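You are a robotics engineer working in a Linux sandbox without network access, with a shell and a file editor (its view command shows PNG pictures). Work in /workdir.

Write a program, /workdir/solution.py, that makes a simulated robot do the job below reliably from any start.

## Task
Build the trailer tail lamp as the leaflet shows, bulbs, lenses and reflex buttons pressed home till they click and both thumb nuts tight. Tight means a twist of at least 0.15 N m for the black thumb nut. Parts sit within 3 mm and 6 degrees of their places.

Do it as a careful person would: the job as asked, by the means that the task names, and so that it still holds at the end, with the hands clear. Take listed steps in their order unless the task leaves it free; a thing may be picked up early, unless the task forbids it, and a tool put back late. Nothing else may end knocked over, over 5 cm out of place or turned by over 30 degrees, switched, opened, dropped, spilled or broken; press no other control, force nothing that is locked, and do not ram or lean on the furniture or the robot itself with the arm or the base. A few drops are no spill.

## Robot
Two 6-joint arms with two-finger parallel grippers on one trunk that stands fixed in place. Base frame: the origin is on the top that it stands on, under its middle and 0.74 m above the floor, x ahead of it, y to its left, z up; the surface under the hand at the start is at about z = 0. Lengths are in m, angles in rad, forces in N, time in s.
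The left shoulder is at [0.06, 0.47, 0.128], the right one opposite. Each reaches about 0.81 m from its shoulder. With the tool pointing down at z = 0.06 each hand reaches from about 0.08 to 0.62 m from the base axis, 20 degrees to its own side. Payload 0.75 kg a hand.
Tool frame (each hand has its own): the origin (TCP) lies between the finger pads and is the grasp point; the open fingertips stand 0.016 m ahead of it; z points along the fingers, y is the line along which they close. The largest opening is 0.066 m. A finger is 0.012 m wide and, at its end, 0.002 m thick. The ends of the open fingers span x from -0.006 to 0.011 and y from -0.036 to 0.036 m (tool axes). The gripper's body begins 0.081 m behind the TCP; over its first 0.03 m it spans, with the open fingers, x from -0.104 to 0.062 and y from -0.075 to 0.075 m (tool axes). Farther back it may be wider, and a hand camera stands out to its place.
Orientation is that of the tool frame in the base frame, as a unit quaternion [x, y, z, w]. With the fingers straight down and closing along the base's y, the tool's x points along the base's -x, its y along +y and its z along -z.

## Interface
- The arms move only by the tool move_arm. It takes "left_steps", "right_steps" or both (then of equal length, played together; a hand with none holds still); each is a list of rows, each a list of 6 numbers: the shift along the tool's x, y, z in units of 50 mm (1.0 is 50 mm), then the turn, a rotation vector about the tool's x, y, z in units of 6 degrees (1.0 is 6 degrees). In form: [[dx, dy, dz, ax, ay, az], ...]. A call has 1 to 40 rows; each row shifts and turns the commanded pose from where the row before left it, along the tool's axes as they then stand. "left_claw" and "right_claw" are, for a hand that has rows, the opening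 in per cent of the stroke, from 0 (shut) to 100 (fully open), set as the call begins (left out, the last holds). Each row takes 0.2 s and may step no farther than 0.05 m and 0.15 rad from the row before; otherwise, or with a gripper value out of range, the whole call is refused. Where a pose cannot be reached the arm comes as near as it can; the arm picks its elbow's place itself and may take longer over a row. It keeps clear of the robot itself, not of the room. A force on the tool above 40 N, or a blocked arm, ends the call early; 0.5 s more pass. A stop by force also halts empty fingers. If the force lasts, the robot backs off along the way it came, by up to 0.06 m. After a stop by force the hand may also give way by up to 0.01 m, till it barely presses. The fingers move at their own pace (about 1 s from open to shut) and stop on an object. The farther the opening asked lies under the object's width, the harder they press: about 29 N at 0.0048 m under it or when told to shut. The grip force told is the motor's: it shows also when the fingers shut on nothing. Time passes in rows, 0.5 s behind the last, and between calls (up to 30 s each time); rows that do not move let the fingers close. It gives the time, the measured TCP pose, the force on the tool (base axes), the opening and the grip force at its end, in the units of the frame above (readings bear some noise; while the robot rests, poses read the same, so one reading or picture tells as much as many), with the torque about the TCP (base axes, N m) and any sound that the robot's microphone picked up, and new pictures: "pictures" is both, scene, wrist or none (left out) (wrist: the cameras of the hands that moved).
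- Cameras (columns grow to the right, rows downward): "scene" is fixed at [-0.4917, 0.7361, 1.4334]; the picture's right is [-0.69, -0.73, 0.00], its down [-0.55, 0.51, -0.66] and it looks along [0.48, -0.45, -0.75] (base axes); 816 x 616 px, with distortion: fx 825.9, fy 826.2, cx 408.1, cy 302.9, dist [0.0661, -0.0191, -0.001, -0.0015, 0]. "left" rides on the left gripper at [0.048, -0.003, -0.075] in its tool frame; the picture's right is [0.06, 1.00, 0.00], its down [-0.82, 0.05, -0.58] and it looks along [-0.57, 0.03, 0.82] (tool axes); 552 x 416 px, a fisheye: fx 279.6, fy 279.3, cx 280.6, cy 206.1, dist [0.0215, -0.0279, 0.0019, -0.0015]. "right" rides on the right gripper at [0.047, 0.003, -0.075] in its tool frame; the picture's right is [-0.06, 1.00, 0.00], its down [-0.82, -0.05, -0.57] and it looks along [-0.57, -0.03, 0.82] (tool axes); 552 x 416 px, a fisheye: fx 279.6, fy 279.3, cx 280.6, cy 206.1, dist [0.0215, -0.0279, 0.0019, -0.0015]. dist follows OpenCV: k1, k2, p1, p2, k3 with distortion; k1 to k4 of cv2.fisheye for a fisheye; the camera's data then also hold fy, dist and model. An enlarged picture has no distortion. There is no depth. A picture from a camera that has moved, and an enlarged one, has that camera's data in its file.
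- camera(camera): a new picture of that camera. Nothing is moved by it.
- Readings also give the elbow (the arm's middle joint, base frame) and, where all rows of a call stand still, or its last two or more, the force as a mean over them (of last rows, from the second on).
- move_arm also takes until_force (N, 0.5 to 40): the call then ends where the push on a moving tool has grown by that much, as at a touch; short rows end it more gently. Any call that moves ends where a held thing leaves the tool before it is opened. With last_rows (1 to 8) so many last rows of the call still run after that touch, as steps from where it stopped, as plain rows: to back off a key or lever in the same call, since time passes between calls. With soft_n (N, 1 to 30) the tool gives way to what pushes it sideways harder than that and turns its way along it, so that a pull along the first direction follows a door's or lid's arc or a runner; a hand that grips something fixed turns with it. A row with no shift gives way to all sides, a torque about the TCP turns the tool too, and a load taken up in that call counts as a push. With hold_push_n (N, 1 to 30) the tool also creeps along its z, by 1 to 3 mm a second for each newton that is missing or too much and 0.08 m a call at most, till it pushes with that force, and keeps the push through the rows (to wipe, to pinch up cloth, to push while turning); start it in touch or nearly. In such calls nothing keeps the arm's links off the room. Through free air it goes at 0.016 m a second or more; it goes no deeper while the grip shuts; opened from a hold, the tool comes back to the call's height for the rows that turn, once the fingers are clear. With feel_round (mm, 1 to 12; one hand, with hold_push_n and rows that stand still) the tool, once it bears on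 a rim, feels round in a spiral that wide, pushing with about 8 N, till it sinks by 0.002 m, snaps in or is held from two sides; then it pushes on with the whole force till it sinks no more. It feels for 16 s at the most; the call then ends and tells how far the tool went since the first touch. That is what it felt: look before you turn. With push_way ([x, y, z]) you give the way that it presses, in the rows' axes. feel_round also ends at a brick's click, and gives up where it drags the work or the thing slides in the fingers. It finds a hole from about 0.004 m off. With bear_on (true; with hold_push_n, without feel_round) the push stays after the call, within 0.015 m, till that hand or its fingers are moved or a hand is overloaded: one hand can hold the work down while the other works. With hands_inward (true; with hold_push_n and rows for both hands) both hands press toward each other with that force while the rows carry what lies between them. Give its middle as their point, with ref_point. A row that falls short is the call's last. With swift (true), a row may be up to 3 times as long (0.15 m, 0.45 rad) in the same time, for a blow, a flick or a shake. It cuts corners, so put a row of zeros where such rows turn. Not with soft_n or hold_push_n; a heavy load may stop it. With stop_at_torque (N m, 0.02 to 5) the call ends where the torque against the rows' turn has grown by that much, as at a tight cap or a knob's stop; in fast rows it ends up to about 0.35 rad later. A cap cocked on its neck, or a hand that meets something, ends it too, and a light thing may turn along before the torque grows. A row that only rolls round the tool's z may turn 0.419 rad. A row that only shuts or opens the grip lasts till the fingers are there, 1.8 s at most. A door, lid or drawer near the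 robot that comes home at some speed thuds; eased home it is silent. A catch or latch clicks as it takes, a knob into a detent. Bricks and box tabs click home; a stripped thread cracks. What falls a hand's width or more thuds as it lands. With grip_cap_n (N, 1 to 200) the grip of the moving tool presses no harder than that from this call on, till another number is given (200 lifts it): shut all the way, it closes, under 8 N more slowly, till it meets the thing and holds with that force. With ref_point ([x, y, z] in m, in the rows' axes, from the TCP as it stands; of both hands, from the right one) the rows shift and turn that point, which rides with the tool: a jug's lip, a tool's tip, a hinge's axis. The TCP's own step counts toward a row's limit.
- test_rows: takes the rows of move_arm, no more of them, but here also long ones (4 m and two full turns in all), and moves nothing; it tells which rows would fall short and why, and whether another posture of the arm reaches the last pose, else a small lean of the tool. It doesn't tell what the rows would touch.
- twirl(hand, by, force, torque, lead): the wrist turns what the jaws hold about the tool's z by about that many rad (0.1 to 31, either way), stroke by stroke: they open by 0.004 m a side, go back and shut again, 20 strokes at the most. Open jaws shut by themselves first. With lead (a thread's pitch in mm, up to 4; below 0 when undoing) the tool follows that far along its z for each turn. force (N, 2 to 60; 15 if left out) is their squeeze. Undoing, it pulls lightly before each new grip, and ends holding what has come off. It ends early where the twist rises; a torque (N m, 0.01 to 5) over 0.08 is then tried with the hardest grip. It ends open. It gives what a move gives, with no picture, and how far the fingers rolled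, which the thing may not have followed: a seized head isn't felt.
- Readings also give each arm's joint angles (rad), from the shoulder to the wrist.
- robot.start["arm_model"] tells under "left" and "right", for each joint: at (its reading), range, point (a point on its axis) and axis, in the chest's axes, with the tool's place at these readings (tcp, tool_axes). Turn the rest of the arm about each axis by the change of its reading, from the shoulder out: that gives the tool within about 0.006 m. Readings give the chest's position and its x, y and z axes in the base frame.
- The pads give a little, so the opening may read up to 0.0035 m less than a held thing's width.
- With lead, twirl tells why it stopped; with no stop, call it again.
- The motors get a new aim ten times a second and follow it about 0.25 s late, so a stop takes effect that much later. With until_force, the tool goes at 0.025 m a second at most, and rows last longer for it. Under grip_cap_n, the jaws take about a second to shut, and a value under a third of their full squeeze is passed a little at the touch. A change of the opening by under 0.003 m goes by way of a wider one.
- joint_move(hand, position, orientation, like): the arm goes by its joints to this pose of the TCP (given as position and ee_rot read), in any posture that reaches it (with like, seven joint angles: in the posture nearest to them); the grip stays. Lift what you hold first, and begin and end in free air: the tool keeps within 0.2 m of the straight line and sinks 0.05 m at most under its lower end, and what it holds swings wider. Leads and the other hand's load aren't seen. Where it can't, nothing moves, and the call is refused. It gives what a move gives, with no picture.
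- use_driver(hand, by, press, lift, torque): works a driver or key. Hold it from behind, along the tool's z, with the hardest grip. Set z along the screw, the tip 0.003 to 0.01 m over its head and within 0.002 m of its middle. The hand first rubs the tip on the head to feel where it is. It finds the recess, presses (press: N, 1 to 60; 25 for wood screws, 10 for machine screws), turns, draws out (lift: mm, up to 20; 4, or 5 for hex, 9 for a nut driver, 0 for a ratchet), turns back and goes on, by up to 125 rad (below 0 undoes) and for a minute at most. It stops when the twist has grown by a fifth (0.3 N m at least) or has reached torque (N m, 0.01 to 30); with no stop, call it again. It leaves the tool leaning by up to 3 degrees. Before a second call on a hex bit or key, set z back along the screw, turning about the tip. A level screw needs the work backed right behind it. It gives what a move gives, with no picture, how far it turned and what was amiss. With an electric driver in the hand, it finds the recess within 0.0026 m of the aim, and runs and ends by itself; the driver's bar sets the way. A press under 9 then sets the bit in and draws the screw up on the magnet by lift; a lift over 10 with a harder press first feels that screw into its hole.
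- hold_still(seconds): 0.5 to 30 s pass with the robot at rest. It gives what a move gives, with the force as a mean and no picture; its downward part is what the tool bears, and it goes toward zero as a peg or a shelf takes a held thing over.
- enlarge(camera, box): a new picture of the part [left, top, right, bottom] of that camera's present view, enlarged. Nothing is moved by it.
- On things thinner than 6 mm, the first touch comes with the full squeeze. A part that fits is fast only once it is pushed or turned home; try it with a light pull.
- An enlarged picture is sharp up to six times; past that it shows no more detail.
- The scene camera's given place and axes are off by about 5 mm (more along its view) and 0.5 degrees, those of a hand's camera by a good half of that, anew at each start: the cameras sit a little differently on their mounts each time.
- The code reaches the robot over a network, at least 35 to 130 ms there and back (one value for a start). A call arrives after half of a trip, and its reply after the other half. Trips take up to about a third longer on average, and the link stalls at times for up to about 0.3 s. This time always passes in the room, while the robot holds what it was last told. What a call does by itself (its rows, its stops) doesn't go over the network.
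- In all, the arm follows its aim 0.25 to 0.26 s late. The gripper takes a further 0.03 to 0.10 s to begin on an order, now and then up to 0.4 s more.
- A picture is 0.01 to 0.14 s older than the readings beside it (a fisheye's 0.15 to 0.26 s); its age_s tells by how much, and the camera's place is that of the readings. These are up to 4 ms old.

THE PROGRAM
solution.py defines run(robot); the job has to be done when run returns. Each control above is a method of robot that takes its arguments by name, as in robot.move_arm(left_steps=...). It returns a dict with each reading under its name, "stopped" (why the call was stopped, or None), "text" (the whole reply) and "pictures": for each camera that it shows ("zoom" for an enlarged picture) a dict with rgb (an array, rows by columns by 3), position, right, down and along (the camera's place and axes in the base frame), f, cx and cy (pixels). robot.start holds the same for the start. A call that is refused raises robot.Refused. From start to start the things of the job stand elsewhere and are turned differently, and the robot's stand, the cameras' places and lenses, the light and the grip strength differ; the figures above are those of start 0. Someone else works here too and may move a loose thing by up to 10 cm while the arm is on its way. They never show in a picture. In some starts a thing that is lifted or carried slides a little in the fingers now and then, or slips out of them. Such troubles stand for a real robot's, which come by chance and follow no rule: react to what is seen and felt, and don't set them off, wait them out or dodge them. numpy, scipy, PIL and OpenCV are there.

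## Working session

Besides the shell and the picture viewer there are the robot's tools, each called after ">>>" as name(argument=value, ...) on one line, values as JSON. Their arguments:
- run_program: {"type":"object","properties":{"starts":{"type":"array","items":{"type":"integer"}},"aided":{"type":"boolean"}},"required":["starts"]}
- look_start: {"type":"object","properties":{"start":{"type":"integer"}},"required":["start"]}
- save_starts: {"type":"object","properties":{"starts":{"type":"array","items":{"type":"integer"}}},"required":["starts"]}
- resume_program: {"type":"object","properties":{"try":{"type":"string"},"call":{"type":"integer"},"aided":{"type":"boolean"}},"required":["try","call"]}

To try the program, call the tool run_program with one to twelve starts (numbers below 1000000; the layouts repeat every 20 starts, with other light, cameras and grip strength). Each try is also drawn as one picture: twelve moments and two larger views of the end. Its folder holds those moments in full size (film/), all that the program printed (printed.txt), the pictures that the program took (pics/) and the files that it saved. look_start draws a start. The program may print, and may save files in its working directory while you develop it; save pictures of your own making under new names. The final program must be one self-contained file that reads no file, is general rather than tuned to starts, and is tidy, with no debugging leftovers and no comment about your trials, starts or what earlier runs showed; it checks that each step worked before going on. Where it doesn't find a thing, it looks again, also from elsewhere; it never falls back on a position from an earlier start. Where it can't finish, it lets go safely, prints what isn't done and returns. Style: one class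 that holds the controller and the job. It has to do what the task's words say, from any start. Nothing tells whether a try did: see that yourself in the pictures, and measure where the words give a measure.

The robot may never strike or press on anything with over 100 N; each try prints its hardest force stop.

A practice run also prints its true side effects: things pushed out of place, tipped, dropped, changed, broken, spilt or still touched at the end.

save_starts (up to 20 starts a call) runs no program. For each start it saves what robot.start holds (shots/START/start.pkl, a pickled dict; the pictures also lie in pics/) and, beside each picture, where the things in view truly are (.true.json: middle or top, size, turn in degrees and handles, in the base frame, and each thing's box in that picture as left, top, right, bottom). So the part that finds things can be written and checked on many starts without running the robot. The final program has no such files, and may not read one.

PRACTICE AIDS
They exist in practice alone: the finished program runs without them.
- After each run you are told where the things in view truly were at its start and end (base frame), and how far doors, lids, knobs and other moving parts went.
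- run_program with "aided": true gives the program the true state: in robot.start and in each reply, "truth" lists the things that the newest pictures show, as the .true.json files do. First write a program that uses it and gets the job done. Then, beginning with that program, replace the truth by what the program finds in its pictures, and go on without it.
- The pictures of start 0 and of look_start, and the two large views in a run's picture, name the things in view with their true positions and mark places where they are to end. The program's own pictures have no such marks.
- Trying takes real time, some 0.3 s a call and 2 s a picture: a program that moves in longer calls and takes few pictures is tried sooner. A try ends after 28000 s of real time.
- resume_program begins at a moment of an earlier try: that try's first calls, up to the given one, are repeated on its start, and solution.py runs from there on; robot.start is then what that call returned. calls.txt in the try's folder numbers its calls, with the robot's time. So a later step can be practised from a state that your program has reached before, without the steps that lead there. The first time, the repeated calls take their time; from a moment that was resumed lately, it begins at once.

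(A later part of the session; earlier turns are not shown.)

```bash
cd /workdir; cat src/50_parts.py src/60_world.py
```

```text
    # ------------------------------------------------------------------ the round parts

    @staticmethod
    def circle(radius, height, count):
        angles = (np.arange(count) + 0.5) * 2 * np.pi / count
        return np.c_[radius * np.cos(angles), radius * np.sin(angles), np.full(count, height)]

    def make_shape(self, kind):
        section = np.array([corner[:2] for corner in SECTIONS[kind]]) / 1000.0
        faces = np.roll(section, -1, axis=0) - section
        solid = np.zeros((600, 300), np.uint8)
        cv2.fillPoly(solid, [np.round(section * 1e4).astype(np.int32) + (0, 50)], 1)
        rings = [corner + share * face for corner, face in zip(section, faces)
                 for share in np.arange(0.0, 1.0, 0.006 / max(face[1], 0.006))]
        return Record(
            section=section, faces=faces, normals=self.unit(faces[:, ::-1] * (1, -1)), outlines={},
            paints=[corner[2] for corner in SECTIONS[kind]], solid=cv2.erode(solid, np.ones((5, 5))),
            middle=UP * section[:, 1].max() / 2, points=np.vstack([self.circle(*ring, 20) for ring in rings]))

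    def trace(self, shape, eye):
        """The outline and the painted faces of a shape that show from an eye in its xz plane."""
        def shown(points):
            way = points[:, None] + np.arange(0.001, 0.05, 0.001)[:, None] * self.unit(eye - points)[:, None]
            rows = np.clip(way[..., 2] * 1e4 + 50, 0, 599).astype(int)
            columns = np.clip(np.hypot(way[..., 0], way[..., 1]) * 1e4, 0, 299).astype(int)
            return ~shape.solid[rows, columns].any(axis=1)

        def facing(face, ring):
            out = self.unit(ring * (1, 1, 0)) * shape.normals[face, 0] + UP * shape.normals[face, 1]
            return (out * self.unit(eye - ring)).sum(axis=1)

        lines, spots, paints = [], [], []
        for k, (corner, face) in enumerate(zip(shape.section, shape.faces)):
            if corner[0] > 0:
                ring = self.circle(*corner, 2 * int(6 + 800 * corner[0]))
                before, after = facing(k - 1, ring) > 0, facing(k, ring) > 0
                drawn = (before ^ after) | (before & (shape.paints[k] != shape.paints[k - 1]))
                lines.append(np.hstack([ring, self.unit(np.cross(UP, ring))])[drawn])
            if face[1] > 0.002:
                slope = shape.normals[k, 1] / shape.normals[k, 0]
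                cosine = (corner[0] - slope * (eye[2] - corner[1])) / eye[0]
                for sine in np.sqrt(max(1 - cosine ** 2, 0.0)) * np.array([1, -1]) * (abs(cosine) < 0.97):
                    if sine:
                        ends = np.array([corner, corner + face]) @ [[cosine, sine, 0], [0, 0, 1]]
                        points = np.linspace(*ends, int(face[1] / 0.0025) + 3)[1:-1]
                        lines.append(np.hstack(np.broadcast_arrays(points, self.unit(ends[1] - ends[0]))))
            for share in (0.35, 0.65):
                radius, height = corner + share * face
                ring = self.circle(radius, height, int(3e5 * radius * np.linalg.norm(face)) + 1)
                spots.append(ring[facing(k, ring) > 0.35])
                paints += [shape.paints[k]] * len(spots[-1])
        lines, spots = np.vstack(lines), np.vstack(spots)
        lines, clear = lines[shown(lines[:, :3])], shown(spots)
        return Record(points=lines[:, :3], tangents=lines[:, 3:], spots=spots[clear], paints=np.array(paints)[clear])

    def outline_of(self, kind, pose, eye):
        """What shows of a thing from a place, in the work frame."""
        shape = self.shapes[kind]
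        if kind not in SECTIONS:
            points, tangents, contrasts = shape.outline((eye - pose[:3, 3]) @ pose[:3, :3])
            return Record(points=self.apply(pose, points), tangents=tangents @ pose[:3, :3].T, contrasts=contrasts)
        x, y, z = (eye - pose[:3, 3]) @ pose[:3, :3] - shape.middle
        key = min(max(round(np.arctan2(np.hypot(x, y), z) / 0.035), 1), 89), round(np.log(x * x + y * y + z * z) * 2)
        if key not in shape.outlines:
            way = np.array([np.sin(0.035 * key[0]), 0.0, np.cos(0.035 * key[0])])
            shape.outlines[key] = self.trace(shape, shape.middle + np.exp(key[1] / 4) * way)
        traced, rotation = shape.outlines[key], (pose[:3, :3] @ self.turn(np.arctan2(y, x) * UP)).T
        return Record(points=traced.points @ rotation + pose[:3, 3], tangents=traced.tangents @ rotation,
                      spots=traced.spots @ rotation + pose[:3, 3], paints=traced.paints, contrasts=None)

    def middle_of(self, thing):
        return self.apply(thing.pose, self.shapes[thing.kind].middle)

    @staticmethod
    def tints(colours):
        """How far each colour is red, orange, white and black, from 0 to 1."""
        red, green, blue = np.moveaxis(colours + 6.0, -1, 0)

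        def over(value, low, high):
            return np.clip((value - low) / (high - low), 0.0, 1.0)
        spread = np.maximum(np.abs(red - blue), np.abs(red - green)) / green
        redness = over(red / green, 1.35, 1.7)
        yellowness = over((green - blue) / (np.abs(red - blue) + 1.0), 0.15, 0.3)
        return {"red": redness * (1 - yellowness),
                "orange": over(red / blue, 2.0, 2.6) * over(red / green, 1.2, 1.35) * yellowness,
                "white": over(green, 105, 135) * over(spread, 0.26, 0.16) * over(green / red, 1.17, 1.1),
                "black": over(green, 85, 65) * over(spread, 0.33, 0.2) * over(green / red, 1.3, 1.2)}

    def fit(self, thing, views, widths, prior):
        """Moves a part till its outline lies on the edges in these views, and scores it.

        The widths (m) say how far to look in each round. The prior is the inverse covariance of the
        shift of its middle and of its turn. Each view may slip a little against the others.
        """
        shape, first = self.shapes[thing.kind], None
        count = 6 + 2 * len(views)
        stiffness, moved = np.eye(count) / (0.0005 if len(views) > 1 else 1e-6) ** 2, np.zeros(count)
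        stiffness[:6, :6] = prior
        for width in widths:
            middle, rows = self.middle_of(thing), []
            for number, view in enumerate(views):
                eye, slip = view.camera[:3, 3], moved[6 + 2 * number:8 + 2 * number]
                sideways = np.linalg.svd((middle - eye)[None])[2][1:] if first is None else first[number].sideways
                scale = view.focus[0] / np.linalg.norm(middle - eye)
                outline = self.outline_of(thing.kind, self.shifted(thing.pose, slip @ sideways), eye)
                reach = max(width * scale, 2.0)
                profiles = self.profiles(view, outline.points, outline.tangents, reach)
                valid = self.sample(view.free, profiles.lines) > 0.99
                response = self.response(profiles, outline.contrasts)
                slopes = np.zeros((len(valid), count))
                slopes[:, :6] = self.pixel_slopes(view, outline.points, profiles, middle)
                slopes[:, 6 + 2 * number:8 + 2 * number] = slopes[:, :3] @ sideways.T
                rows.append(Record(peaks=self.peaks(profiles, response, valid), slopes=slopes, reach=reach,
                                   seen=valid[:, valid.shape[1] // 2], sideways=sideways, outline=outline,
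                                   across=profiles.across))
            first, step = first or rows, np.zeros(count)
            for narrowing in (0.6, 0.4, 0.3):
                normal, pull = stiffness.copy(), -stiffness @ moved
                for row in rows:
                    edges, row.beliefs = self.match(*row.peaks, row.slopes @ step, narrowing * row.reach)
                    weights = row.beliefs * row.seen / (1.5 * narrowing * row.reach) ** 2
                    normal += row.slopes.T @ (weights[:, None] * row.slopes)
                    pull += row.slopes.T @ (weights * edges)
                step = np.linalg.solve(normal, pull)
            moved += step
            rotation = self.turn(step[3:6]) @ thing.pose[:3, :3]
            thing.pose = self.pose(rotation, middle + step[:3] - rotation @ shape.middle)
        thing.edges = np.mean([self.edge_share(row, step) for row in rows])
        thing.paint = self.paint_share(thing, views, [row.outline for row in rows]) if thing.kind in SECTIONS else 1.0
        thing.score = thing.edges * min(1.0, 0.3 + thing.paint)
        return thing

    @staticmethod
    def edge_share(row, step):
        """The share of an outline that lies on edges, counting every direction of it alike."""
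        offsets, strengths = row.peaks
        close = np.exp(-0.5 * ((offsets - (row.slopes @ step)[:, None]) / (0.4 * row.reach)) ** 2)
        found = (close * strengths ** 2 / (strengths ** 2 + 5.0 ** 2)).max(axis=1)
        angles = np.arctan2(*row.across.T)
        weights = row.seen * np.cos(angles - np.arange(8)[:, None] * np.pi / 8) ** 12
        shares = (weights @ found + 0.5 * found @ row.seen / max(row.seen.sum(), 1)) / (weights.sum(axis=1) + 0.5)
        return np.sort(shares)[:5].mean() * min(1.0, row.seen.mean() / 0.4)

    def paint_share(self, thing, views, outlines):
        """The share of a part's faces that has the right colour; a mirror has none of its own."""
        shares = []
        for view, outline in zip(views, outlines):
            pixels = self.project(view, outline.spots)[:, None]
            tints, free = self.tints(self.sample(view.image, pixels)[:, 0]), self.sample(view.free, pixels)[:, 0] > 0.99
            if thing.kind == "bowl":
                shares += list(1 - sum(tints.values())[free & (outline.paints != "rim")] / 2)
                continue
            for paint, colour in (("tint", thing.colour), ("black", "black")):
                shares += list(tints[colour][free & (outline.paints == paint)])
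        return np.mean(shares) if shares else 0.0

    def edge_fields(self, view, point):
        """The edges round a point, by their direction, in a square picture of a pixel for each mm."""
        way = point - view.camera[:3, 3]
        axes = np.linalg.svd(way[None])[2][1:]
        steps = (np.arange(240) - 119.0) * 0.0005
        pixels = self.project(view, point + steps[:, None, None] * axes[0] + steps[:, None] * axes[1])
        scale = view.focus[0] / np.linalg.norm(way) / 2000
        image = cv2.GaussianBlur(view.image, (0, 0), 0.4 * scale) if scale > 1.5 else view.image
        tones = 25 * np.sqrt(self.sample(image, pixels) + 16)
        free = cv2.erode((self.sample(view.free, pixels) > 0.99).astype(np.float32), np.ones((5, 5)))
        down, right = (cv2.Sobel(tones, -1, k, 1 - k) / 8 for k in (0, 1))
        twice = ((down + 1j * right) ** 2).sum(axis=2) / min(scale, 1.0)
        strength = np.abs(twice) / (np.abs(twice) + 14.0) * free
        fields = np.stack([strength * (0.5 + 0.5 * np.cos(np.angle(twice) - k * np.pi / 4)) ** 2
                           for k in range(8)], axis=2).astype(np.float32)
        fields = cv2.GaussianBlur(cv2.dilate(fields, np.ones((3, 3))), (0, 0), 1.5)[1::2, 1::2]
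        fields += 0.3 * (1 - free[1::2, 1::2, None])
        return Record(fields=fields, axes=axes * 1000, eye=view.camera[:3, 3], way=way)

    def guesses(self, kind, point, patches, spread, levels, count):
        """The poses of a part near a point whose outlines meet the most edges, the upright one first."""
        shape, steps = self.shapes[kind], np.arange(-spread, spread + 0.001, 0.002)
        shifts = np.array(list(itertools.product(steps, steps, levels)))
        offsets = [np.round(shifts @ patch.axes.T).astype(int) @ (960, 8) for patch in patches]
        found = []
        for tilt in np.radians(np.arange(0, 181, 15)):
            for bearing in np.linspace(0, 2 * np.pi, int(24 * np.sin(tilt)) + 1, endpoint=False):
                rotation = self.turn(tilt * np.array([np.cos(bearing), np.sin(bearing), 0.0]))
                middle = np.r_[point[:2], -((shape.points - shape.middle) @ rotation[2]).min()]
                pose, scores = self.pose(rotation, middle - rotation @ shape.middle), 0.0
                for patch, offset in zip(patches, offsets):
                    outline = self.outline_of(kind, self.shifted(pose, np.mean(levels) * UP), patch.eye)
                    rays = outline.points - patch.eye
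                    flat = (rays * (patch.way @ patch.way / (rays @ patch.way))[:, None]
                            - np.mean(levels) * UP) @ patch.axes.T
                    across = (outline.tangents @ patch.axes.T) @ (1j, -1)
                    cells = (np.round(flat).astype(int) + 59) @ (960, 8)
                    cells += np.round(np.angle(across) * 8 / np.pi).astype(int) % 8
                    scores = scores + patch.fields.take(cells[:, None] + offset, mode="clip").mean(axis=0)
                found.append((scores.max() + 9 * (tilt == 0), self.shifted(pose, shifts[scores.argmax()])))
        return [pose for _, pose in sorted(found, key=lambda guess: -guess[0])[:count]]

    def identify(self, point, views, sorts, spread, count):
        """The best fit near a point among parts of these sorts, each a (kind, colour)."""
        ground = self.height(self.relief([]), point + np.vstack([self.circle(r, 0.0, 12) for r in (0.008, 0.022)]))
        levels = np.arange(ground.min(), min(ground.max(), 0.05) + 0.001, 0.0045)
        levels = levels if len(levels) else np.zeros(1)
        point = np.r_[point[:2], levels.mean() + 0.014]
        patches = [self.edge_fields(view, point) for view in views]
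        prior, fits = np.diag([0.008 ** -2] * 2 + [0.003 ** -2] + [0.25 ** -2] * 3), []
        for kind, colour in sorts:
            for pose in self.guesses(kind, point, patches, spread, levels, count):
                thing = Record(kind=kind, colour=colour, pose=pose, slot=None)
                fits.append(self.fit(thing, views, (0.003, 0.002, 0.0014, 0.001, 0.0007, 0.0007), prior))
        return max(fits, key=lambda thing: thing.score)

    # ------------------------------------------------------------------ maps of the table

    @staticmethod
    def block(x0, x1, y0, y1, top, foot=0.0):
        return np.array(list(itertools.product((x0, x1), (y0, y1), (foot, top))))

    def drum(self, x, y, radius, top, foot=0.0):
        return np.vstack([self.circle(radius, z, 20) for z in (foot, top)]) + (x, y, 0.0)

    def solids(self, thing):
        """A thing as a few clouds of points, each standing for its convex hull."""
        if thing.kind == "housing":
            clouds = [self.block(x0, x1, -half, half, top) for x0, x1, half, top in (APRON, BLOCK)]
            clouds += [self.drum(*place, *size) for place in SOCKETS.values()
                       for size in ((0.021, 0.039), (0.0103, 0.048))]
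            clouds += [self.drum(*place, 0.003, 0.055) for place in STUDS]
            clouds += [self.drum(*place, 0.0101, 0.024) for place in SEATS]
        elif thing.kind == "bezel":
            clouds = [self.drum(0.0, y, 0.030, 0.004) for y in (-0.072, 0.0, 0.072)]
            clouds += [self.block(-0.0125, 0.0125, y, y + 0.038, 0.004) for y in np.arange(-0.133, 0.1, 0.038)]
        else:
            clouds = [self.shapes[thing.kind].points]
        return [self.apply(thing.pose, cloud) for cloud in clouds]

    def relief(self, things, board=BOARD[3]):
        """A map of the heights of the table with its fixtures and these things."""
        clouds = [self.drum(*cup, 0.021) for cup in CUPS]
        clouds += [self.block(-0.147, -0.103, y - 0.005, y + 0.005, 0.021) for y in (-0.036, 0.036)]
        clouds += [self.drum(*self.stand(self.arms[0])[:2, 3], 0.05, 0.3)]
        clouds += [self.drum(*self.shoulder(arm)[:2] - (0.06, 0.0), 0.11, 0.15) for arm in self.arms]
        clouds += [cloud for thing in [self.housing] + things for cloud in self.solids(thing)]
        layers = [(board, self.block(BOARD[0], BOARD[1], -BOARD[2], BOARD[2], 0.0))]
        for cloud in clouds:
            levels = np.arange(cloud[:, 2].max(), cloud[:, 2].min(), -0.006)[:9]
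            layers += [(level, cloud[cloud[:, 2] > level - 0.0061]) for level in levels]
        relief = np.zeros(CELLS, np.float32)
        for level, cloud in sorted(layers, key=lambda layer: layer[0]):
            hull = cv2.convexHull(np.round((cloud[:, :2] - CORNER) / CELL).astype(np.int32)[:, ::-1].copy())
            cv2.fillConvexPoly(relief, hull, float(level))
        x, y, _ = np.moveaxis(self.apply(np.linalg.inv(self.leaflet.pose), self.grid(0.0)), -1, 0)
        return np.maximum(relief, np.clip(x / LEAFLET[2], 0.0, 0.27) * (np.abs(y) < LEAFLET[1] + 0.004), dtype="f")

    @staticmethod
    def grid(height):
        x, y = (corner + CELL * np.arange(count) for corner, count in zip(CORNER, CELLS))
        return np.stack(np.broadcast_arrays(x[:, None], y, height), -1)

    @staticmethod
    def height(relief, points):
        cells = np.clip(np.round((points[..., :2] - CORNER) / CELL).astype(int), 0, np.subtract(CELLS, 1))
        return relief[cells[..., 0], cells[..., 1]]

    @staticmethod
    def widened(relief, margin):
        size = 2 * round(margin / CELL) + 1
        return cv2.dilate(relief, cv2.getStructuringElement(cv2.MORPH_ELLIPSE, (size, size)))

    def clutter(self, things):
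        """A map of the heights of all that is known to show edges: things, lettering, the board's rim."""
        board = (self.height(self.relief([]), self.grid(0.0)) > 0.005).astype(np.float32)
        plain = self.relief(things, 0.0)
        rim = (self.widened(board, 0.002) + self.widened(-board, 0.002)) * 0.011
        x, y, _ = np.moveaxis(self.grid(0.0), -1, 0)
        lettering = 0.011 * (x > -0.188) * (x < -0.168) * (np.abs(y) < 0.05)
        return self.widened(np.maximum(np.maximum(plain, rim), lettering, dtype="f"), 0.002)

    def chart(self, views, clutter):
        """Maps of how red, orange, white, black and rich in edges the table is, beside the clutter."""
        level, sums, total = 0.022, 0.0, 1e-9
        grid = self.grid(level)
        for view in views:
            eye, hidden = view.camera[:3, 3], np.zeros(CELLS, bool)
            for z in np.r_[0.002:0.06:0.004, 0.06:eye[2] - 0.02:0.012]:
                scale = (eye[2] - z) / (eye[2] - level)
                shift = (eye[:2] - CORNER) / CELL * (1 - scale)
                warp = np.array([(scale, 0.0, shift[1]), (0.0, scale, shift[0])])
                hidden |= cv2.warpAffine(clutter, warp, CELLS[::-1], flags=cv2.WARP_INVERSE_MAP) > z
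            tones = 25 * np.sqrt(view.image + 16)
            slope = np.sqrt(sum(cv2.Sobel(tones, -1, k, 1 - k) ** 2 for k in (0, 1)).sum(axis=2)) / 8
            layers = np.dstack(list(self.tints(view.image).values()) + [np.clip(slope / 6 - 0.7, 0, 1)])
            pixels = self.project(view, grid)
            free = self.sample(cv2.erode(view.free, np.ones((5, 5))), pixels) > 0.99
            weight = free * ((eye[2] - level) / np.linalg.norm(grid - eye, axis=2)) ** 8 * np.where(hidden, 0.0, 1.0)
            sums = sums + weight[..., None] * self.sample(cv2.GaussianBlur(layers, (0, 0), 0.8), pixels)
            total = total + weight + 0.2 * free * hidden * ((eye[2] - level) / np.linalg.norm(grid - eye, axis=2)) ** 8
        maps = (sums / (total[..., None] + 0.005)).astype(np.float32)
        return dict(zip(("red", "orange", "white", "black", "edges"), np.moveaxis(maps, -1, 0)))

    def best_views(self, views, point, count):
        """The views that show the surroundings of a point best."""
        def worth(view):
            ring = np.vstack([self.circle(0.02, z, 8) for z in (-0.01, 0.015)]) + point
            way = view.camera[:3, 3] - point
            return self.sample(view.free, self.project(view, ring)[None]).mean() ** 3 * way[2] / (way @ way) ** 1.5
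        ranked = sorted(views, key=worth, reverse=True)
        return [view for view in ranked[:count] if worth(view) >= 0.2 * worth(ranked[0])]

    def find_parts(self, views, clutter, sorts=SORTS):
        """Adds the round parts that these views show and that are not known yet."""
        maps, leads = self.chart(views, clutter), []
        for name, plan in maps.items():
            plan = maps[name] = cv2.GaussianBlur(plan, (0, 0), 4.5 if name == "edges" else 3.0)
            tops = (plan == self.widened(plan, 0.016)) & (plan > (0.35 if name == "edges" else 0.2)) & self.within_reach(self.grid(0.0))
            leads += [(strength + (name != "edges"), point) for strength, point in zip(plan[tops], self.grid(0.02)[tops])]
        tried = []
        for _, point in sorted(leads, key=lambda lead: -lead[0]):
            if any(self.covers(thing, point) for thing in self.things) or any(
                    np.linalg.norm(point - other) < 0.008 for other in tried):
                continue
            tried.append(point)
            near = point + np.vstack([self.circle(radius, 0.0, 8) for radius in (0.005, 0.018)])
            likely = [(kind, colour) for kind, colour in sorts
                      if colour is None or self.height(maps[colour], near).max() > 0.04]
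            if likely:
                thing = self.identify(point, self.best_views(views, point, 3), likely, 0.014, 4)
                self.log.append((point, _, thing))
                if thing.score > 0.6 and not any(self.covers(other, self.middle_of(thing)) for other in self.things):
                    self.things.append(thing)

    def within_reach(self, points):
        """Whether these points lie on the part of the table that the arms can work on."""
        x, y, _ = np.moveaxis(self.apply(np.linalg.inv(self.stand(self.arms[0])), points), -1, 0)
        distance = np.hypot(x - 0.06, np.abs(y) - 0.47)
        return (x > 0.06) & (np.abs(y) < 0.58) & (points[..., 0] < 0.32) & (distance > 0.15) & (distance < 0.68)

    def covers(self, thing, point):
        return thing.kind in SECTIONS and (np.linalg.norm((point - self.middle_of(thing))[:2])
                                           < self.shapes[thing.kind].section[:, 0].max() + 0.009)

    def find_bezel(self, views):
        """The bezel, wherever these views show it, or None."""
        clutter = self.clutter([thing for thing in self.things if thing.slot and thing.kind == "lens"])
        edges, best = self.chart(views, clutter)["edges"], (0.0, None)
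        points = self.bezel_outline(UP)[0]
        for yaw in np.radians(np.arange(-90, 90, 3)):
            rotation, template = self.turn(yaw * UP), np.zeros((141, 141), np.float32)
            template[tuple((np.round(points @ rotation.T / CELL).astype(int)[:, :2] + 70).T)] = 1.0
            scores = cv2.filter2D(edges, -1, template - cv2.GaussianBlur(template, (0, 0), 3.0))
            _, score, _, (column, row) = cv2.minMaxLoc(scores)
            if score > best[0]:
                best = score, self.pose(rotation, self.grid(0.0)[row, column])
        if best[1] is None:
            return None
        views = self.best_views(views, best[1][:3, 3], 4)
        prior = np.diag([0.01 ** -2] * 3 + [0.1 ** -2] * 3)
        fits = [self.fit(Record(kind="bezel", colour=None, slot=None, pose=self.shifted(best[1], z * UP)),
                         views, (0.006, 0.004, 0.003, 0.002, 0.001, 0.001), prior) for z in (0.009, 0.021, 0.037)]
        thing = max(fits, key=lambda fit: fit.score)
        return thing if thing.score > 0.6 else None

    def take_stock(self):
        """Finds the leaflet, the bezel and the round parts in the pictures of the first tour."""
        flat = np.diag([0.01 ** -2] * 3 + [1e9, 0.03**-2] + [0.04 ** -2])
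        self.fit(self.leaflet, self.views, (0.015, 0.01, 0.005, 0.003, 0.002), flat)
        self.things += filter(None, [self.find_bezel(self.views)])
        self.find_parts(self.views, self.clutter(self.things))
```

```bash
cd /workdir; cat src/70_job.py src/90_tail.py dev/harness.py dev/cache.py dev/f1.py dev/f4.py exp/common.py exp/e8.py exp/e9.py
```

```text
    # ------------------------------------------------------------------ getting to know the work

    def side(self, arm):
        return np.sign(arm.points[0, 1])

    def other(self, arm):
        return self.arms[arm is self.arms[0]]

    def reachable(self, arm, tool):
        """The pose, drawn toward the arm's shoulder as far as it takes to be in easy reach."""
        inward = self.unit((self.shoulder(arm) - tool[:3, 3]) * (1, 1, 0))
        while self.stretch(arm, tool) > 0.575:
            tool = self.shifted(tool, 0.01 * inward)
        return tool

    def park(self, arm):
        self.swing(arm, [self.stand(arm) @ self.downward((0.28, 0.50 * self.side(arm), 0.2), 0.0)])

    def find_housing(self, arm):
        """Ties the arm to the work frame by a first good picture of the housing."""
        places = [(0.27, 0.03), (0.35, 0.05), (0.2, 0.1), (0.27, 0.2), (0.42, 0.15)]
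        places = [(x, y * self.side(arm), 0.22) for x, y in places]
        if self.other(arm).sightings:
            places.insert(0, self.apply(np.linalg.inv(self.stand(self.other(arm))), (0.0, 0.0, 0.2)))
        self.park(self.other(arm))
        for place in places:
            arm.base = np.eye(4)
            self.calibrate(arm)
            self.swing(arm, [self.reachable(arm, self.downward(place, 0.0))], 100)
            view = self.look(arm)
            score, housing = self.spot_housing(view)
            arm.base = np.linalg.inv(housing)
            view.camera = arm.base @ view.camera
            self.calibrate(arm)
            if score > 0.25 and self.sight_housing(view):
                self.views.append(view)
                return True
        return False

    def tour(self, arm, stops):
        """Takes whole pictures from these (x, y, z, yaw, lean), with y and yaw for the left arm."""
        side = self.side(arm)
        for x, y, z, yaw, lean in stops:
            tool = self.reachable(arm, self.downward((x, y * side, z), np.radians(yaw) * side, np.radians(lean)))
            if self.solve(arm, tool) is None:
                continue
            self.swing(arm, [tool], 100)
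            view = self.look(arm)
            view.sighted = self.sight_housing(view)
            self.views.append(view)
            if not any(sighting.q is None for sighting in arm.sightings) and y > 0.2:
                self.sight_fingers(self.look(arm, self.apply(self.tool_at(arm), (0.0, 0.0, 0.005)), 0.043))

    def get_bearings(self):
        stops = [(0.0, 0.08, 0.15, -45, 0), (0.0, 0.11, 0.14, -100, 0), (0.0, 0.06, 0.12, 20, 0),
                 (-0.14, 0.08, 0.18, 0, 0), (-0.14, 0.30, 0.18, 0, 0), (-0.04, 0.36, 0.18, 0, 0),
                 (-0.04, 0.20, 0.18, 0, 0), (0.09, 0.10, 0.18, 0, 0), (0.08, 0.33, 0.18, 0, 0),
                 (0.19, 0.31, 0.18, 0, 0), (0.0, 0.36, 0.17, -90, 0)]
        for arm in self.arms:
            self.sync(arm)
        for arm in self.arms:
            self.find_housing(arm)
            self.tour(arm, stops)
        self.park(arm)


def run(robot):
    LampBuilder(robot).run()
import sys,time,pickle,copy,os
import numpy as np, cv2
cv2.setNumThreads(1)
np.set_printoptions(linewidth=200,suppress=True,precision=2)
class Rec:
    "records every call and reply, so that a try can be replayed offline"
    def __init__(s,robot): s.r=robot; s.start=robot.start; s.Refused=robot.Refused; s.calls=[]; s.f=open('calls.pkl','wb'); pickle.dump(robot.start,s.f)
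    def __getattr__(s,name):
        def call(**kw):
            try: r=getattr(s.r,name)(**kw)
            except s.Refused as e:
                pickle.dump((name,kw,str(e)),s.f); s.calls.append(name); raise
            k=dict(r); k['pictures']={a:{**p,'rgb':cv2.imencode('.png',p['rgb'])[1]} for a,p in (r.get('pictures') or {}).items()}
            pickle.dump((name,kw,k),s.f); s.f.flush(); s.calls.append(name); return r
        return call
class Done(BaseException): pass
class Replay:
    class Refused(Exception): pass
    def __init__(s,run,stop=None): s.f=open(run+'/calls.pkl','rb'); s.start=pickle.load(s.f); s.calls=[]; s.stop=stop
    def next(s):
        if s.stop is not None and len(s.calls)>=s.stop: raise Done
        try: n,kw,r=pickle.load(s.f)
        except EOFError: raise Done
        s.calls.append(n)
        if not isinstance(r,str):
            for p in r['pictures'].values(): p['rgb']=cv2.imdecode(p['rgb'],1)
        return n,kw,r
    def __getattr__(s,name):
        def call(**kw):
            n,k,r=s.next()
            if n!=name: print('replay diverged at',len(s.calls),n,name); raise Done
            if isinstance(r,str): raise s.Refused(r)
            return r
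        return call
import json
def save(b,tag=''):
    "the builder's state, named by the count of calls so far"
    r=b.robot; n=getattr(b,'n0',0)+len(r.calls); d={k:v for k,v in b.__dict__.items() if k!='robot' and not callable(v)}
    pickle.dump(d,open(f'ck{n}.pkl','wb')); print('checkpoint',n,tag)
def restore(cls,robot,run,n):
    b=cls.__new__(cls); b.__dict__.update(pickle.load(open(f'/workdir/runs/{run}/ck{n}.pkl','rb'))); b.robot=Rec(robot); b.n0=n; return b
def truth(s=None):
    if s is None: s=os.getcwd()
    if isinstance(s,str): s=int(s.rstrip('/').split('start')[-1].split('_')[0])
    s%=20
    d=json.load(open(f'/workdir/shots/{s}/pics/000_scene.true.json'))['things']
    for c in ('left','right'):
        for t in json.load(open(f'/workdir/shots/{s}/pics/000_{c}.true.json'))['things']:
            if not any(t['centre']==u['centre'] for u in d): d.append(t)
    H=np.array([t['centre'] for t in d if 'housing' in t['name']][0])*[1,1,0]
    for t in d: t['c']=np.array(t['centre'])-H
    return d
from t2 import *
import glob
def cached(run):
    "calibrated builder with views (png-packed), cached"
    f=run+'/cache.pkl'
    if not os.path.exists(f):
        b=load(run)
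        for v in b.all:
            v.rgb=cv2.imencode('.png',v.rgb)[1]; del v.image,v.free,v.inside
        d={k:v for k,v in b.__dict__.items() if k!='robot'}; pickle.dump((b.robot.start,d),open(f,'wb'))
    st,d=pickle.load(open(f,'rb'))
    b=LampBuilder(Record(start=st)); b.__dict__.update({k:v for k,v in d.items() if k in('arms','views','zooms','all','reply')})
    for v in b.all: v.rgb=cv2.imdecode(v.rgb,1); b.develop(v)
    return b
def closeups(b,run):
    log=pickle.load(open(run+'/log.pkl','rb')); out=[]
    for n,t in log:
        v=[v for v in b.zooms if v.n==n][0]
        if out and out[-1][0]['centre']==t['centre']: out[-1][1].append(v)
        else: out.append((t,[v]))
    return out
RUNS=sorted(glob.glob('/workdir/runs/023_*'))
if __name__=='__main__':
    ims=[];lab=[]
    for r in RUNS:
        b=cached(r); print(r,''.join(str(int(getattr(v,'sighted',2))) for v in b.views),b.zooms[-1].rgb.shape)
        for t,vs in closeups(b,r):
            if t['tilt']>10 or (t['name'].startswith(('white','frosted')) and t['c'][0]>0.1):
                for v in vs: ims.append(np.clip(v.image,0,255).astype(np.uint8)); lab.append('%s %d'%(r[-2:],t['tilt']))
    mont(ims[:48],'pics/m.png',8,220,lab)
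from cache import *
def sort_of(t):
    n=t['name']; k=n.split()[-1]
    return k,{'bowl':None,'nut':'black','button':'red'}.get(k,'orange' if n[0] in 'ao' else 'red' if n[0]=='r' else 'white')
def overlay(b,v,th,crop=None):
    im=np.clip(v.image,0,255).astype(np.uint8).copy(); P=b.project(v,b.outline_of(th.kind,th.pose,v.camera[:3,3]).points)
    c=b.project(v,b.middle_of(th)); s=v.focus[0]/np.linalg.norm(b.middle_of(th)-v.camera[:3,3]); k=400/(s*(crop or 0.075))
    M=np.array([[k,0,200-k*c[0]],[0,k,200-k*c[1]]]); im=cv2.warpAffine(im,M,(400,400),flags=cv2.INTER_AREA if k<1 else cv2.INTER_CUBIC)
    for p in (P-c)*k+200: cv2.circle(im,(int(p[0]*16),int(p[1]*16)),18,(0,255,255),-1,cv2.LINE_AA,4)
    return im
if __name__=='__main__':
  ims=[];lab=[];out=[]; rng=np.random.default_rng(0)
  for r in RUNS:
    b=cached(r)
    for t,vs in closeups(b,r):
        t0=time.time(); th=b.identify(t['c']+rng.normal(0,0.002,3),vs,[sort_of(t)],0.006,8)
        tilt=np.degrees(np.arccos(th.pose[2,2])); e=(b.middle_of(th)-t['c'])*1000; out.append((r,t,th))
        bad=abs(tilt-t['tilt'])>4 or np.abs(e).max()>2.5 or th.score<0.7
        if bad: print(r[-2:],t['name'],'tilt %d %.0f'%(t['tilt'],tilt),e,'edges %.2f paint %.2f'%(th.edges,th.paint),'%.1fs'%(time.time()-t0)); ims+=[overlay(b,v,th) for v in vs]; lab+=[r[-2:]]*len(vs)
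  pickle.dump(out,open('dev/fits.pkl','wb'))
  for k in SECTIONS:
    E=np.array([np.r_[(b.middle_of(th)-t['c'])*1000,np.degrees(np.arccos(th.pose[2,2]))-t['tilt'],th.edges,th.paint] for r,t,th in out if th.kind==k]); print(k,np.median(E,0),E.std(0),E[:,4:].min(0))
  if ims: mont(ims[:36],'pics/m.png',6,280,lab)
from f1 import *
ims=[]
for r in (RUNS if len(sys.argv)<2 else [r for r in glob.glob('/workdir/runs/*') if any(r.endswith(a) for a in sys.argv[1:])]):
    b=cached(r); b.zooms=b.all=None; b.log=[]; t0=time.time(); b.take_stock(); T=truth(r)
    print(r[-12:],'%.0fs'%(time.time()-t0),'leaflet',b.difference(b.leaflet.pose,np.eye(4))*1000,'%.2f'%b.leaflet.score,'leads',len(b.log))
    left=list(b.things); sc=[]
    for t in T:
        k=t['name'].split()[-1]
        if k=='bezel': th=[x for x in left if x.kind=='bezel']; print('  bezel',[(b.difference(x.pose,b.pose(place=t['c']-0.002*UP))*1000,round(x.score,2)) for x in th]); left=[x for x in left if x.kind!='bezel']
        if k not in SECTIONS: continue
        m=[x for x in left if x.kind in SECTIONS and np.linalg.norm(b.middle_of(x)-t['c'])<0.012]
        if not m: print('  MISSED',t['name'],t['c']*1000,t['tilt'],[(p*1000,round(s,2),x.kind,round(x.score,2)) for p,s,x in b.log if np.linalg.norm(p-t['c'])<0.04]); continue
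        x=m[0]; left=[y for y in left if y is not x]; tilt=np.degrees(np.arccos(x.pose[2,2])); sc.append(x.score)
        if (x.kind,x.colour)!=sort_of(t) or abs(tilt-t['tilt'])>12 or np.abs(b.middle_of(x)-t['c']).max()>0.004: print('  off',t['name'],x.kind,x.colour,t['tilt'],round(tilt),(b.middle_of(x)-t['c'])*1000,round(x.score,2))
    print('  scores',np.sort(sc)[:5],'rejected',np.sort([x.score for p,s,x in b.log if not any(x is y for y in b.things)])[::-1][:5])
    for x in left: print('  FALSE',x.kind,x.colour,b.middle_of(x)*1000,round(x.score,2))
    if 0:
        m=b.chart(b.views,b.clutter([x for x in b.things if x.kind=='bezel'])); im=np.dstack([m['red']+m['orange']+m['white']+0.5*m['edges'],m['orange']*0.6+m['white']+0.5*m['edges'],m['white']+m['black']+0.5*m['edges']])
        ims.append(np.hstack([np.clip(im*255,0,255).astype(np.uint8),cv2.applyColorMap(np.clip(b.relief(b.things)*4000,0,255).astype(np.uint8),cv2.COLORMAP_JET)]))
if ims: cv2.imwrite('pics/m.png',cv2.resize(np.vstack(ims)[:,:,::-1],None,fx=1.4,fy=1.4))
def rep(b,arm,tag,T=None):
    r=b.reply; now=b.tool_at(arm)
    print(len(b.robot.calls)+b.n0,tag,(b.difference(now,T)[:3] if T is not None else now[:3,3])*1000,'F',np.array(r[arm.name+'_wrist_force']),'op',r[arm.name+'_opening'],r[arm.name+'_grasp_force'],r['stopped'],r.get('heard'))
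def extra(b):
    print('   >>',[l for l in b.reply['text'].split('\n') if not l.startswith(('left_','right_','chest','time_s'))])
def tru(b,arm,name,near,H):
    r=b.robot.camera(camera=arm.name); L=r['truth']; L=L['things'] if isinstance(L,dict) else L
    c=[np.array(t['centre'])-np.r_[H,0] for t in L if name in t['name']]
    return min(c,key=lambda p:np.linalg.norm(p[:2]-near))
def down(b,arm,T,zs):
    for z in zs: b.glide(arm,b.shifted(T,z*UP),0.008)
def pick(b,arm,xy,foot,tip,width,yaw=0.0,lean=0.0,name=None,H=None):
    for k in range(3):
        T=b.downward((xy[0],xy[1],foot+tip+0.016),yaw,lean)
        b.swing(arm,[b.shifted(T,0.09*UP)],min(100,(width+0.016)/0.00066))
        b.look(arm,np.r_[xy,foot+0.015],0.045)
        down(b,arm,T,(0.06,0.04)); b.look(arm,np.r_[xy,foot+0.015],0.04)
        if name is None: break
        p=tru(b,arm,name,xy,H)
        if np.linalg.norm(p[:2]-xy)<0.003: break
        print('moved',p); xy=p[:2]
    down(b,arm,T,(0.015,0)); rep(b,arm,'at',T)
    b.play(arm,[arm.aim]*5,0); rep(b,arm,'shut',T); G=b.tool_at(arm)
    b.glide(arm,b.shifted(T,0.09*UP),0.02); rep(b,arm,'up')
    return np.linalg.inv(G)@b.pose(place=np.r_[xy,foot])
def over(b,grip,place,yaw,lean=0):
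    T=b.downward((0,0,0),yaw,lean); return b.shifted(T,np.array(place)-(T@grip)[:3,3])
def release(b,arm,T,gap=0.012):
    b.play(arm,[arm.aim]*4,min(100,(b.opening(arm)+gap)/0.00066)); rep(b,arm,'open',T)
    b.glide(arm,b.shifted(T,0.07*UP),0.015)
def away(b,arm,xy):
    d=np.array(xy)-b.shoulder(arm)[:2]; return np.arctan2(d[1],d[0])
def inhand(b,arm,r=0.04): return b.look(arm,b.tool_at(arm)[:3,3]-0.018*UP,r)
def feel(b,arm,push,rnd,T):
    way=[float(v) for v in (-UP)@b.tool_at(arm)[:3,:3]]
    b.play(arm,[arm.aim]*3,hold_push_n=push,feel_round=rnd,push_way=way); rep(b,arm,'feel',T); extra(b)
exec(open('/workdir/exp/common.py').read())
def roll(b,arm,ang,n,wait,claw,dz=0,**kw):
    a=arm.aim; aims=[a]*wait+[b.shifted(a@b.pose(b.turn((0,0,ang*(i+1)/n))),dz*(i+1)/n*UP) for i in range(n)]
    q0=arm.q[5]; b.play(arm,aims,claw,**kw); return arm.q[5]-q0
def run(robot):
    b=restore(LampBuilder,robot,'021_start5',372); L,R=b.arms
    T=b.tool_at(R)
    for k in range(12):
        roll(b,R,-1.2,4,2,47); b.play(R,[R.aim]*4,0); q0=R.q[5]; o=[]
        for j in range(6):
            roll(b,R,0.2,2,0,0); r=b.reply; o.append((0.2*(j+1)-(R.q[5]-q0),r['right_torque'][2]))
        print(k,' '.join('%.0f/%.2f'%(a*1000,t) for a,t in o),b.difference(b.tool_at(R),T)[:3]*1000,r.get('heard'))
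        if max(abs(t) for a,t in o)>0.3: break
    inhand(b,R); b.play(R,[R.aim]*3,50); save(b)
def run(robot):
    b=LampBuilder(Rec(robot)); b.n0=0; b.get_bearings()
    import pickle; log=[]
    T=[t for t in truth() if t['name'].split()[-1] in ('bowl','bulb','lens','nut','button')]
    for arm in b.arms:
        mine=[t for t in T if min(b.arms,key=lambda a:np.linalg.norm(b.shoulder(a)-t['c'])) is arm]
        for t in sorted(mine,key=lambda t:t['c'][0]):
            p=t['c']; d=p-b.shoulder(arm); away=np.arctan2(d[1],d[0])
            for dy in (-0.7,0.7):
                yaw=away+dy; P=b.reachable(arm,b.downward((min(p[0]-0.06*np.cos(yaw),0.19),p[1]-0.06*np.sin(yaw),0.14),yaw))
                if b.solve(arm,P) is None: continue
                b.swing(arm,[P],100); b.look(arm,p,0.045); log.append((len(b.robot.calls),t))
        b.park(arm)
    pickle.dump(log,open('log.pkl','wb'))
```

```bash
cd /workdir; cat dev/t2.py dev/mont.py dev/z.py; cat exp/e5.py exp/e6.py exp/e7.py; ls runs; python3 dev/f1.py 2>&1 | tail -40
```

```text
import sys; sys.path.insert(0,'/workdir/dev')
from harness import *; from lamp import *; from mont import mont
import json
def load(run,stop=None,fingers=True):
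    "all pictures of a run, calibrated in order, whatever the calls were"
    R=Replay(run,stop); b=LampBuilder(R); b.zooms=[]; b.all=[]
    try:
        while 1:
            n,k,r=R.next()
            if isinstance(r,str): continue
            if 'left_position' in r: b.read(r)
            if n not in('camera','enlarge'): continue
            a=b.arms[k['camera']=='right']
            v=b.view_of(a,list(r['pictures'].values())[0]); v.n=len(R.calls); b.all.append(v)
            if n=='camera':
                a.lens=v
                if not a.sightings:
                    a.base=np.eye(4); b.calibrate(a); v=b.view_of(a,list(r['pictures'].values())[0]); sc,P=b.spot_housing(v); a.base=np.linalg.inv(P); v.camera=a.base@v.camera; b.calibrate(a)
                    if sc<0.25: continue
                v.sighted=b.sight_housing(v)
                if a.sightings: b.views.append(v)
            else:
                b.zooms.append(v)
                if fingers and not any(s.q is None for s in a.sightings): b.sight_fingers(v)
    except Done: pass
    for v in b.views+b.zooms: v.camera=b.tool_at(v.arm,v.q)@b.mount_of(v.arm)
    return b
def draw(b,v):
    im=np.clip(v.image,0,255).astype(np.uint8).copy()
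    cam=b.tool_at(v.arm,v.q)@b.mount_of(v.arm)
    P,_,_=b.housing_outline(cam[:3,3])
    for p in b.project(v,P,cam): cv2.circle(im,(int(p[0]*16),int(p[1]*16)),12,(0,255,255),-1,cv2.LINE_AA,4)
    im[v.free<0.5]//=2
    return im
if __name__=='__main__':
    b=load(sys.argv[1])
    print(''.join(str(int(getattr(v,'sighted',2))) for v in b.views))
    for a in b.arms: print(a.name,len(a.sightings),a.error*1000)
    mont([draw(b,v) for v in b.views],'pics/m.png',5,400,[f'{i} {v.arm.name} {getattr(v,"sighted",2)}' for i,v in enumerate(b.views)])
    for a in b.arms:
        print(b.stand(a)[:3,3]*1000)
        for s in a.sightings:
            c=b.mount_of(a)
            if s.q is not None: c=b.tool_at(a,s.q)@c
            d=b.difference(c,s.camera); print(d*1000,'%.1f'%np.sum((s.root@d)**2), s.q)
import cv2, numpy as np
def mont(ims,path,cols=4,size=400,labels=None,bgr=False):
    t=[]
    for i,im in enumerate(ims):
        im=np.ascontiguousarray(im if bgr else im[:,:,::-1]); s=size/im.shape[1]
        im=cv2.resize(im,None,fx=s,fy=s,interpolation=cv2.INTER_AREA if s<1 else cv2.INTER_CUBIC)
        if labels: cv2.putText(im,str(labels[i]),(4,16),0,0.5,(0,255,255),1,cv2.LINE_AA)
        t.append(im)
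    H=max(i.shape[0] for i in t)
    t=[np.pad(i,((0,H-i.shape[0]),(0,size-i.shape[1]),(0,0))) for i in t]
    while len(t)%cols: t.append(np.zeros_like(t[0]))
    cv2.imwrite(path,np.vstack([np.hstack(t[i:i+cols]) for i in range(0,len(t),cols)]))
import sys; sys.path.insert(0,'/workdir/dev')
from harness import *; from mont import mont
R=Replay(sys.argv[1]); ims=[]; lab=[]; a=int(sys.argv[2]) if len(sys.argv)>2 else 0; z=int(sys.argv[3]) if len(sys.argv)>3 else 9999
try:
  while 1:
    n,k,r=R.next()
    if isinstance(r,str) or not a<=len(R.calls)<=z: continue
    for p in r['pictures'].values(): ims.append(p['rgb']); lab.append(len(R.calls))
    if 'click' in r['text'] or 'sound' in r['text']: print(len(R.calls),[l for l in r['text'].split('\n') if 'click' in l or 'sound' in l], [k for k in r if 'left' not in k and 'right' not in k])
except Done: pass
mont(ims[:30],'/workdir/pics/m.png',5 if len(ims)<=15 else 6,330 if len(ims)<=15 else 280,lab)
def rep(b,arm,tag,T=None):
    r=b.reply; now=b.tool_at(arm); t=r['text']
    snd=[l for l in t.split('\n') if 'sound' in l.lower() or 'click' in l.lower()]
    print(tag,(b.difference(now,T)[:3] if T is not None else now[:3,3])*1000,'F',np.array(r[arm.name+'_wrist_force']),'op',r[arm.name+'_opening'],r[arm.name+'_grasp_force'],r['stopped'],snd)
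def pick(b,arm,xy,foot,tip,width,yaw=0.0,lean=0.0):
    T=b.downward((xy[0],xy[1],foot+tip+0.016),yaw,lean)
    b.swing(arm,[b.shifted(T,0.09*UP)],min(100,(width+0.016)/0.00066))
    b.look(arm,np.r_[xy,foot+0.015],0.045)
    b.settle(arm,b.shifted(T,0.04*UP),0.001,3); b.look(arm,np.r_[xy,foot+0.015],0.04); b.settle(arm,T,0.001,3); rep(b,arm,'at',T)
    b.play(arm,[arm.aim]*5,0); rep(b,arm,'shut',T); G=b.tool_at(arm)
    b.step_to(arm,b.solve(arm,b.shifted(T,0.09*UP)),0.02); rep(b,arm,'up')
    return G[2,3]-foot
def run(robot):
    b=restore(LampBuilder,robot,'010_start5',53); rng=np.random.default_rng(1); log=[]
    for arm in b.arms:
        s=b.side(arm)
        T=b.told(arm,b.downward((0.0,0.2*s,0.2),0))
        r=b.robot.joint_move(hand=arm.name,position=list(T[:3,3]),orientation=list(Rotation.from_matrix(T[:3,:3]).as_quat())); b.read(r); arm.aim=T
        print([l for l in r['text'].split('\n') if 'left_' not in l and 'right_' not in l], b.difference(b.chain(arm,arm.q)[0],T)*1000)
        def go(qs,tag):
            q0=arm.q.copy(); b.play(arm,[b.chain(arm,q)[0] for q in qs]); log.append((arm.name,tag,q0,np.array(qs),arm.q.copy(),b.reply[arm.name+'_wrist_force']))
        for p,yaw in (((0.024,0.0,0.13),0),((0.024,0.072*s,0.13),-1.0*s),((-0.04,0.116*s,0.10),-1.57*s)):
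            T=b.downward(p,yaw); b.swing(arm,[b.shifted(T,0.03*UP)])
            Q=lambda z: b.solve(arm,b.shifted(T,z*UP))
            for pace in (0.002,0.005,0.01):
                for rep_ in range(3):
                    go([Q(0.04)]*2,'up')
                    go([Q(z) for z in np.arange(0.04-pace,-1e-6,-pace)],'down%d'%(pace*1000))
                    go([Q(z) for z in np.arange(-pace,-0.01-1e-6,-pace)],'more%d'%(pace*1000))
        b.park(arm)
    pickle.dump(log,open('log.pkl','wb'))
def rep(b,arm,tag,T=None):
    r=b.reply; now=b.tool_at(arm); t=r['text']
    snd=[l for l in t.split('\n') if 'sound' in l.lower() or 'click' in l.lower()]
    print(tag,(b.difference(now,T)[:3] if T is not None else now[:3,3])*1000,'F',np.array(r[arm.name+'_wrist_force']),'op',r[arm.name+'_opening'],r[arm.name+'_grasp_force'],r['stopped'],snd)
def pick(b,arm,xy,foot,tip,width,yaw=0.0,lean=0.0):
    T=b.downward((xy[0],xy[1],foot+tip+0.016),yaw,lean)
    b.swing(arm,[b.shifted(T,0.09*UP)],min(100,(width+0.016)/0.00066))
    b.look(arm,np.r_[xy,foot+0.015],0.045)
    b.settle(arm,b.shifted(T,0.04*UP),0.001,3); b.look(arm,np.r_[xy,foot+0.015],0.04); b.settle(arm,T,0.001,3); rep(b,arm,'at',T)
    b.play(arm,[arm.aim]*5,0); rep(b,arm,'shut',T); G=b.tool_at(arm)
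    b.step_to(arm,b.solve(arm,b.shifted(T,0.09*UP)),0.02); rep(b,arm,'up')
    return G[2,3]-foot
def run(robot):
    b=restore(LampBuilder,robot,'010_start5',53); arm=b.arms[0]
    T=b.told(arm,b.downward((0.024,0.072,0.17),0)); qc=b.invert(arm,T,arm.q)
    def show(tag,r):
        b.read(r); print('%-8s'%tag,r['time_s'],b.difference(b.chain(arm,arm.q)[0],T)[:3]*1000,np.round((qc-arm.q)*1000))
    def sync(): show('joint',b.robot.joint_move(hand=arm.name,position=list(T[:3,3]),orientation=list(Rotation.from_matrix(T[:3,:3]).as_quat())))
    def rows(tag,R): show(tag,b.robot.move_arm(left_steps=R,pictures='none'))
    Z=[0,0,0,0,0,0]
    sync(); rows('0',[Z]); rows('0',[Z]); rows('0',[Z])
    for i in range(4):
        rows('up',[[0,0,-0.04,0,0,0]]*20); rows('down',[[0,0,0.04,0,0,0]]*20); rows('0',[Z])
    sync(); rows('0',[Z])
    for i in range(4):
        rows('up',[[0,0,-0.8,0,0,0]]); rows('0',[Z]); rows('down',[[0,0,0.04,0,0,0]]*20); rows('0',[Z])
    sync(); rows('0',[Z])
    for i in range(4):
        rows('updown',[[0,0,-0.8,0,0,0],Z,Z,Z]+[[0,0,0.1,0,0,0]]*8); rows('0',[Z])
    sync(); rows('0',[Z])
    for i in range(4):
        rows('wig',[[0,0,-0.4,0,0,0],Z,[0,0,0.8,0,0,0],Z,[0,0,-0.4,0,0,0]]); rows('0',[Z])
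    sync(); show('hold',b.robot.hold_still(seconds=2)); sync(); show('hold',b.robot.hold_still(seconds=2))
exec(open('/workdir/exp/common.py').read())
def run(robot):
    b=restore(LampBuilder,robot,'015_start5',55); L,R=b.arms; H=np.array([0.3,0.015])
    for colour,xy,lean in (('red',(0.046,0.281),0),('orange',(-0.149,0.257),0),('white',(0.130,0.181),0.2)):
        g=pick(b,L,np.array(xy),0.009,0.0105,0.036,-1.2*(lean>0),lean,name='bowl',H=H)
        T=over(b,g,(*SOCKETS[colour],0.033),-0.9*(lean>0),lean); b.swing(L,[b.shifted(T,0.06*UP)]); down(b,L,T,(0.04,0.028,0.02)); rep(b,L,'hover',T)
        inhand(b,L); down(b,L,T,(0.0,-0.003)); rep(b,L,'in',T); release(b,L,T)
    for colour,xy,lean,off in (('red',(-0.155,0.197),0,0),('orange',(-0.023,0.238),0,0.002),('white',(0.065,0.395),0.2,0)):
        g=pick(b,L,np.array(xy),0.009,0.021,0.019,0,lean,name=colour+' bulb',H=H); g[1,3]=0
        T=over(b,g,(SOCKETS[colour][0]+off,SOCKETS[colour][1],0.035),-0.9*(lean>0),lean); b.swing(L,[b.shifted(T,0.06*UP)]); down(b,L,T,(0.04,0.028,0.02,0.015)); rep(b,L,'hover',T)
        inhand(b,L); feel(b,L,8,3,T); inhand(b,L)
        release(b,L,T); b.sync(L); b.play(L,[L.aim]*3,100); b.look(L,np.r_[SOCKETS[colour],0.05],0.04)
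    b.park(L); save(b)
    for colour,name,xy,lean in (('red','red',(-0.036,-0.245),0),('white','white',(-0.066,-0.334),0),('orange','amber',(-0.110,-0.230),0.3)):
        g=pick(b,R,np.array(xy),0.009,0.018,0.048,0,lean,name=name+' lens',H=H); g[1,3]=0
        T=over(b,g,(*SOCKETS[colour],0.033),0.5*(lean>0),lean); b.swing(R,[b.shifted(T,0.07*UP)]); down(b,R,T,(0.055,0.045)); inhand(b,R,0.05)
        down(b,R,T,(0.025,0.015,0.009)); rep(b,R,'hover',T)
        inhand(b,R,0.05); feel(b,R,15,3,T); inhand(b,R,0.05)
        release(b,R,T); b.sync(R); b.play(R,[R.aim]*3,100); b.look(R,np.r_[SOCKETS[colour],0.05],0.05)
    b.park(R); save(b)
002_start0
003_start0
004_start2
005_start2
005_start5
006_start15
007_start15
008_start0
008_start1
008_start5
008_start7
009_start1
009_start14
009_start2
009_start9
010_start5
011_start5
012_start5
013_start5
014_start5
015_start2
015_start5
016_start2
017_start5
018_start5
019_start5
020_start5
021_start5
022_start5
023_start21
023_start22
023_start27
023_start29
023_start31
023_start32
023_start33
023_start34
22 frosted white lens tilt 0 0 [-0.12  1.08  1.28] edges 0.66 paint 1.00 0.4s
31 frosted white lens tilt 0 0 [-0.71 -0.65  1.11] edges 0.69 paint 0.99 0.2s
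33 red lens tilt 15 14 [-1.07 -0.36  1.02] edges 0.68 paint 1.00 0.2s
34 black thumb nut tilt 90 92 [-0.04 -0.36  2.08] edges 0.69 paint 0.94 0.2s
bowl [0.36 0.15 1.52 0.19 0.84 0.95] [0.26 0.4  0.39 0.33 0.03 0.05] [0.77 0.81]
bulb [0.53 0.07 0.48 0.19 0.9  1.  ] [0.47 0.48 1.16 0.12 0.03 0.02] [0.87 0.9 ]
lens [-0.24 -0.05  1.22  0.16  0.81  1.  ] [0.37 0.4  0.38 0.25 0.06 0.03] [0.66 0.93]
nut [0.3  0.27 1.1  0.44 0.88 0.91] [0.36 0.44 0.4  0.64 0.06 0.06] [0.69 0.8 ]
button [0.6  0.05 0.09 0.16 0.94 0.96] [0.36 0.35 0.41 0.21 0.02 0.02] [0.92 0.92]
```

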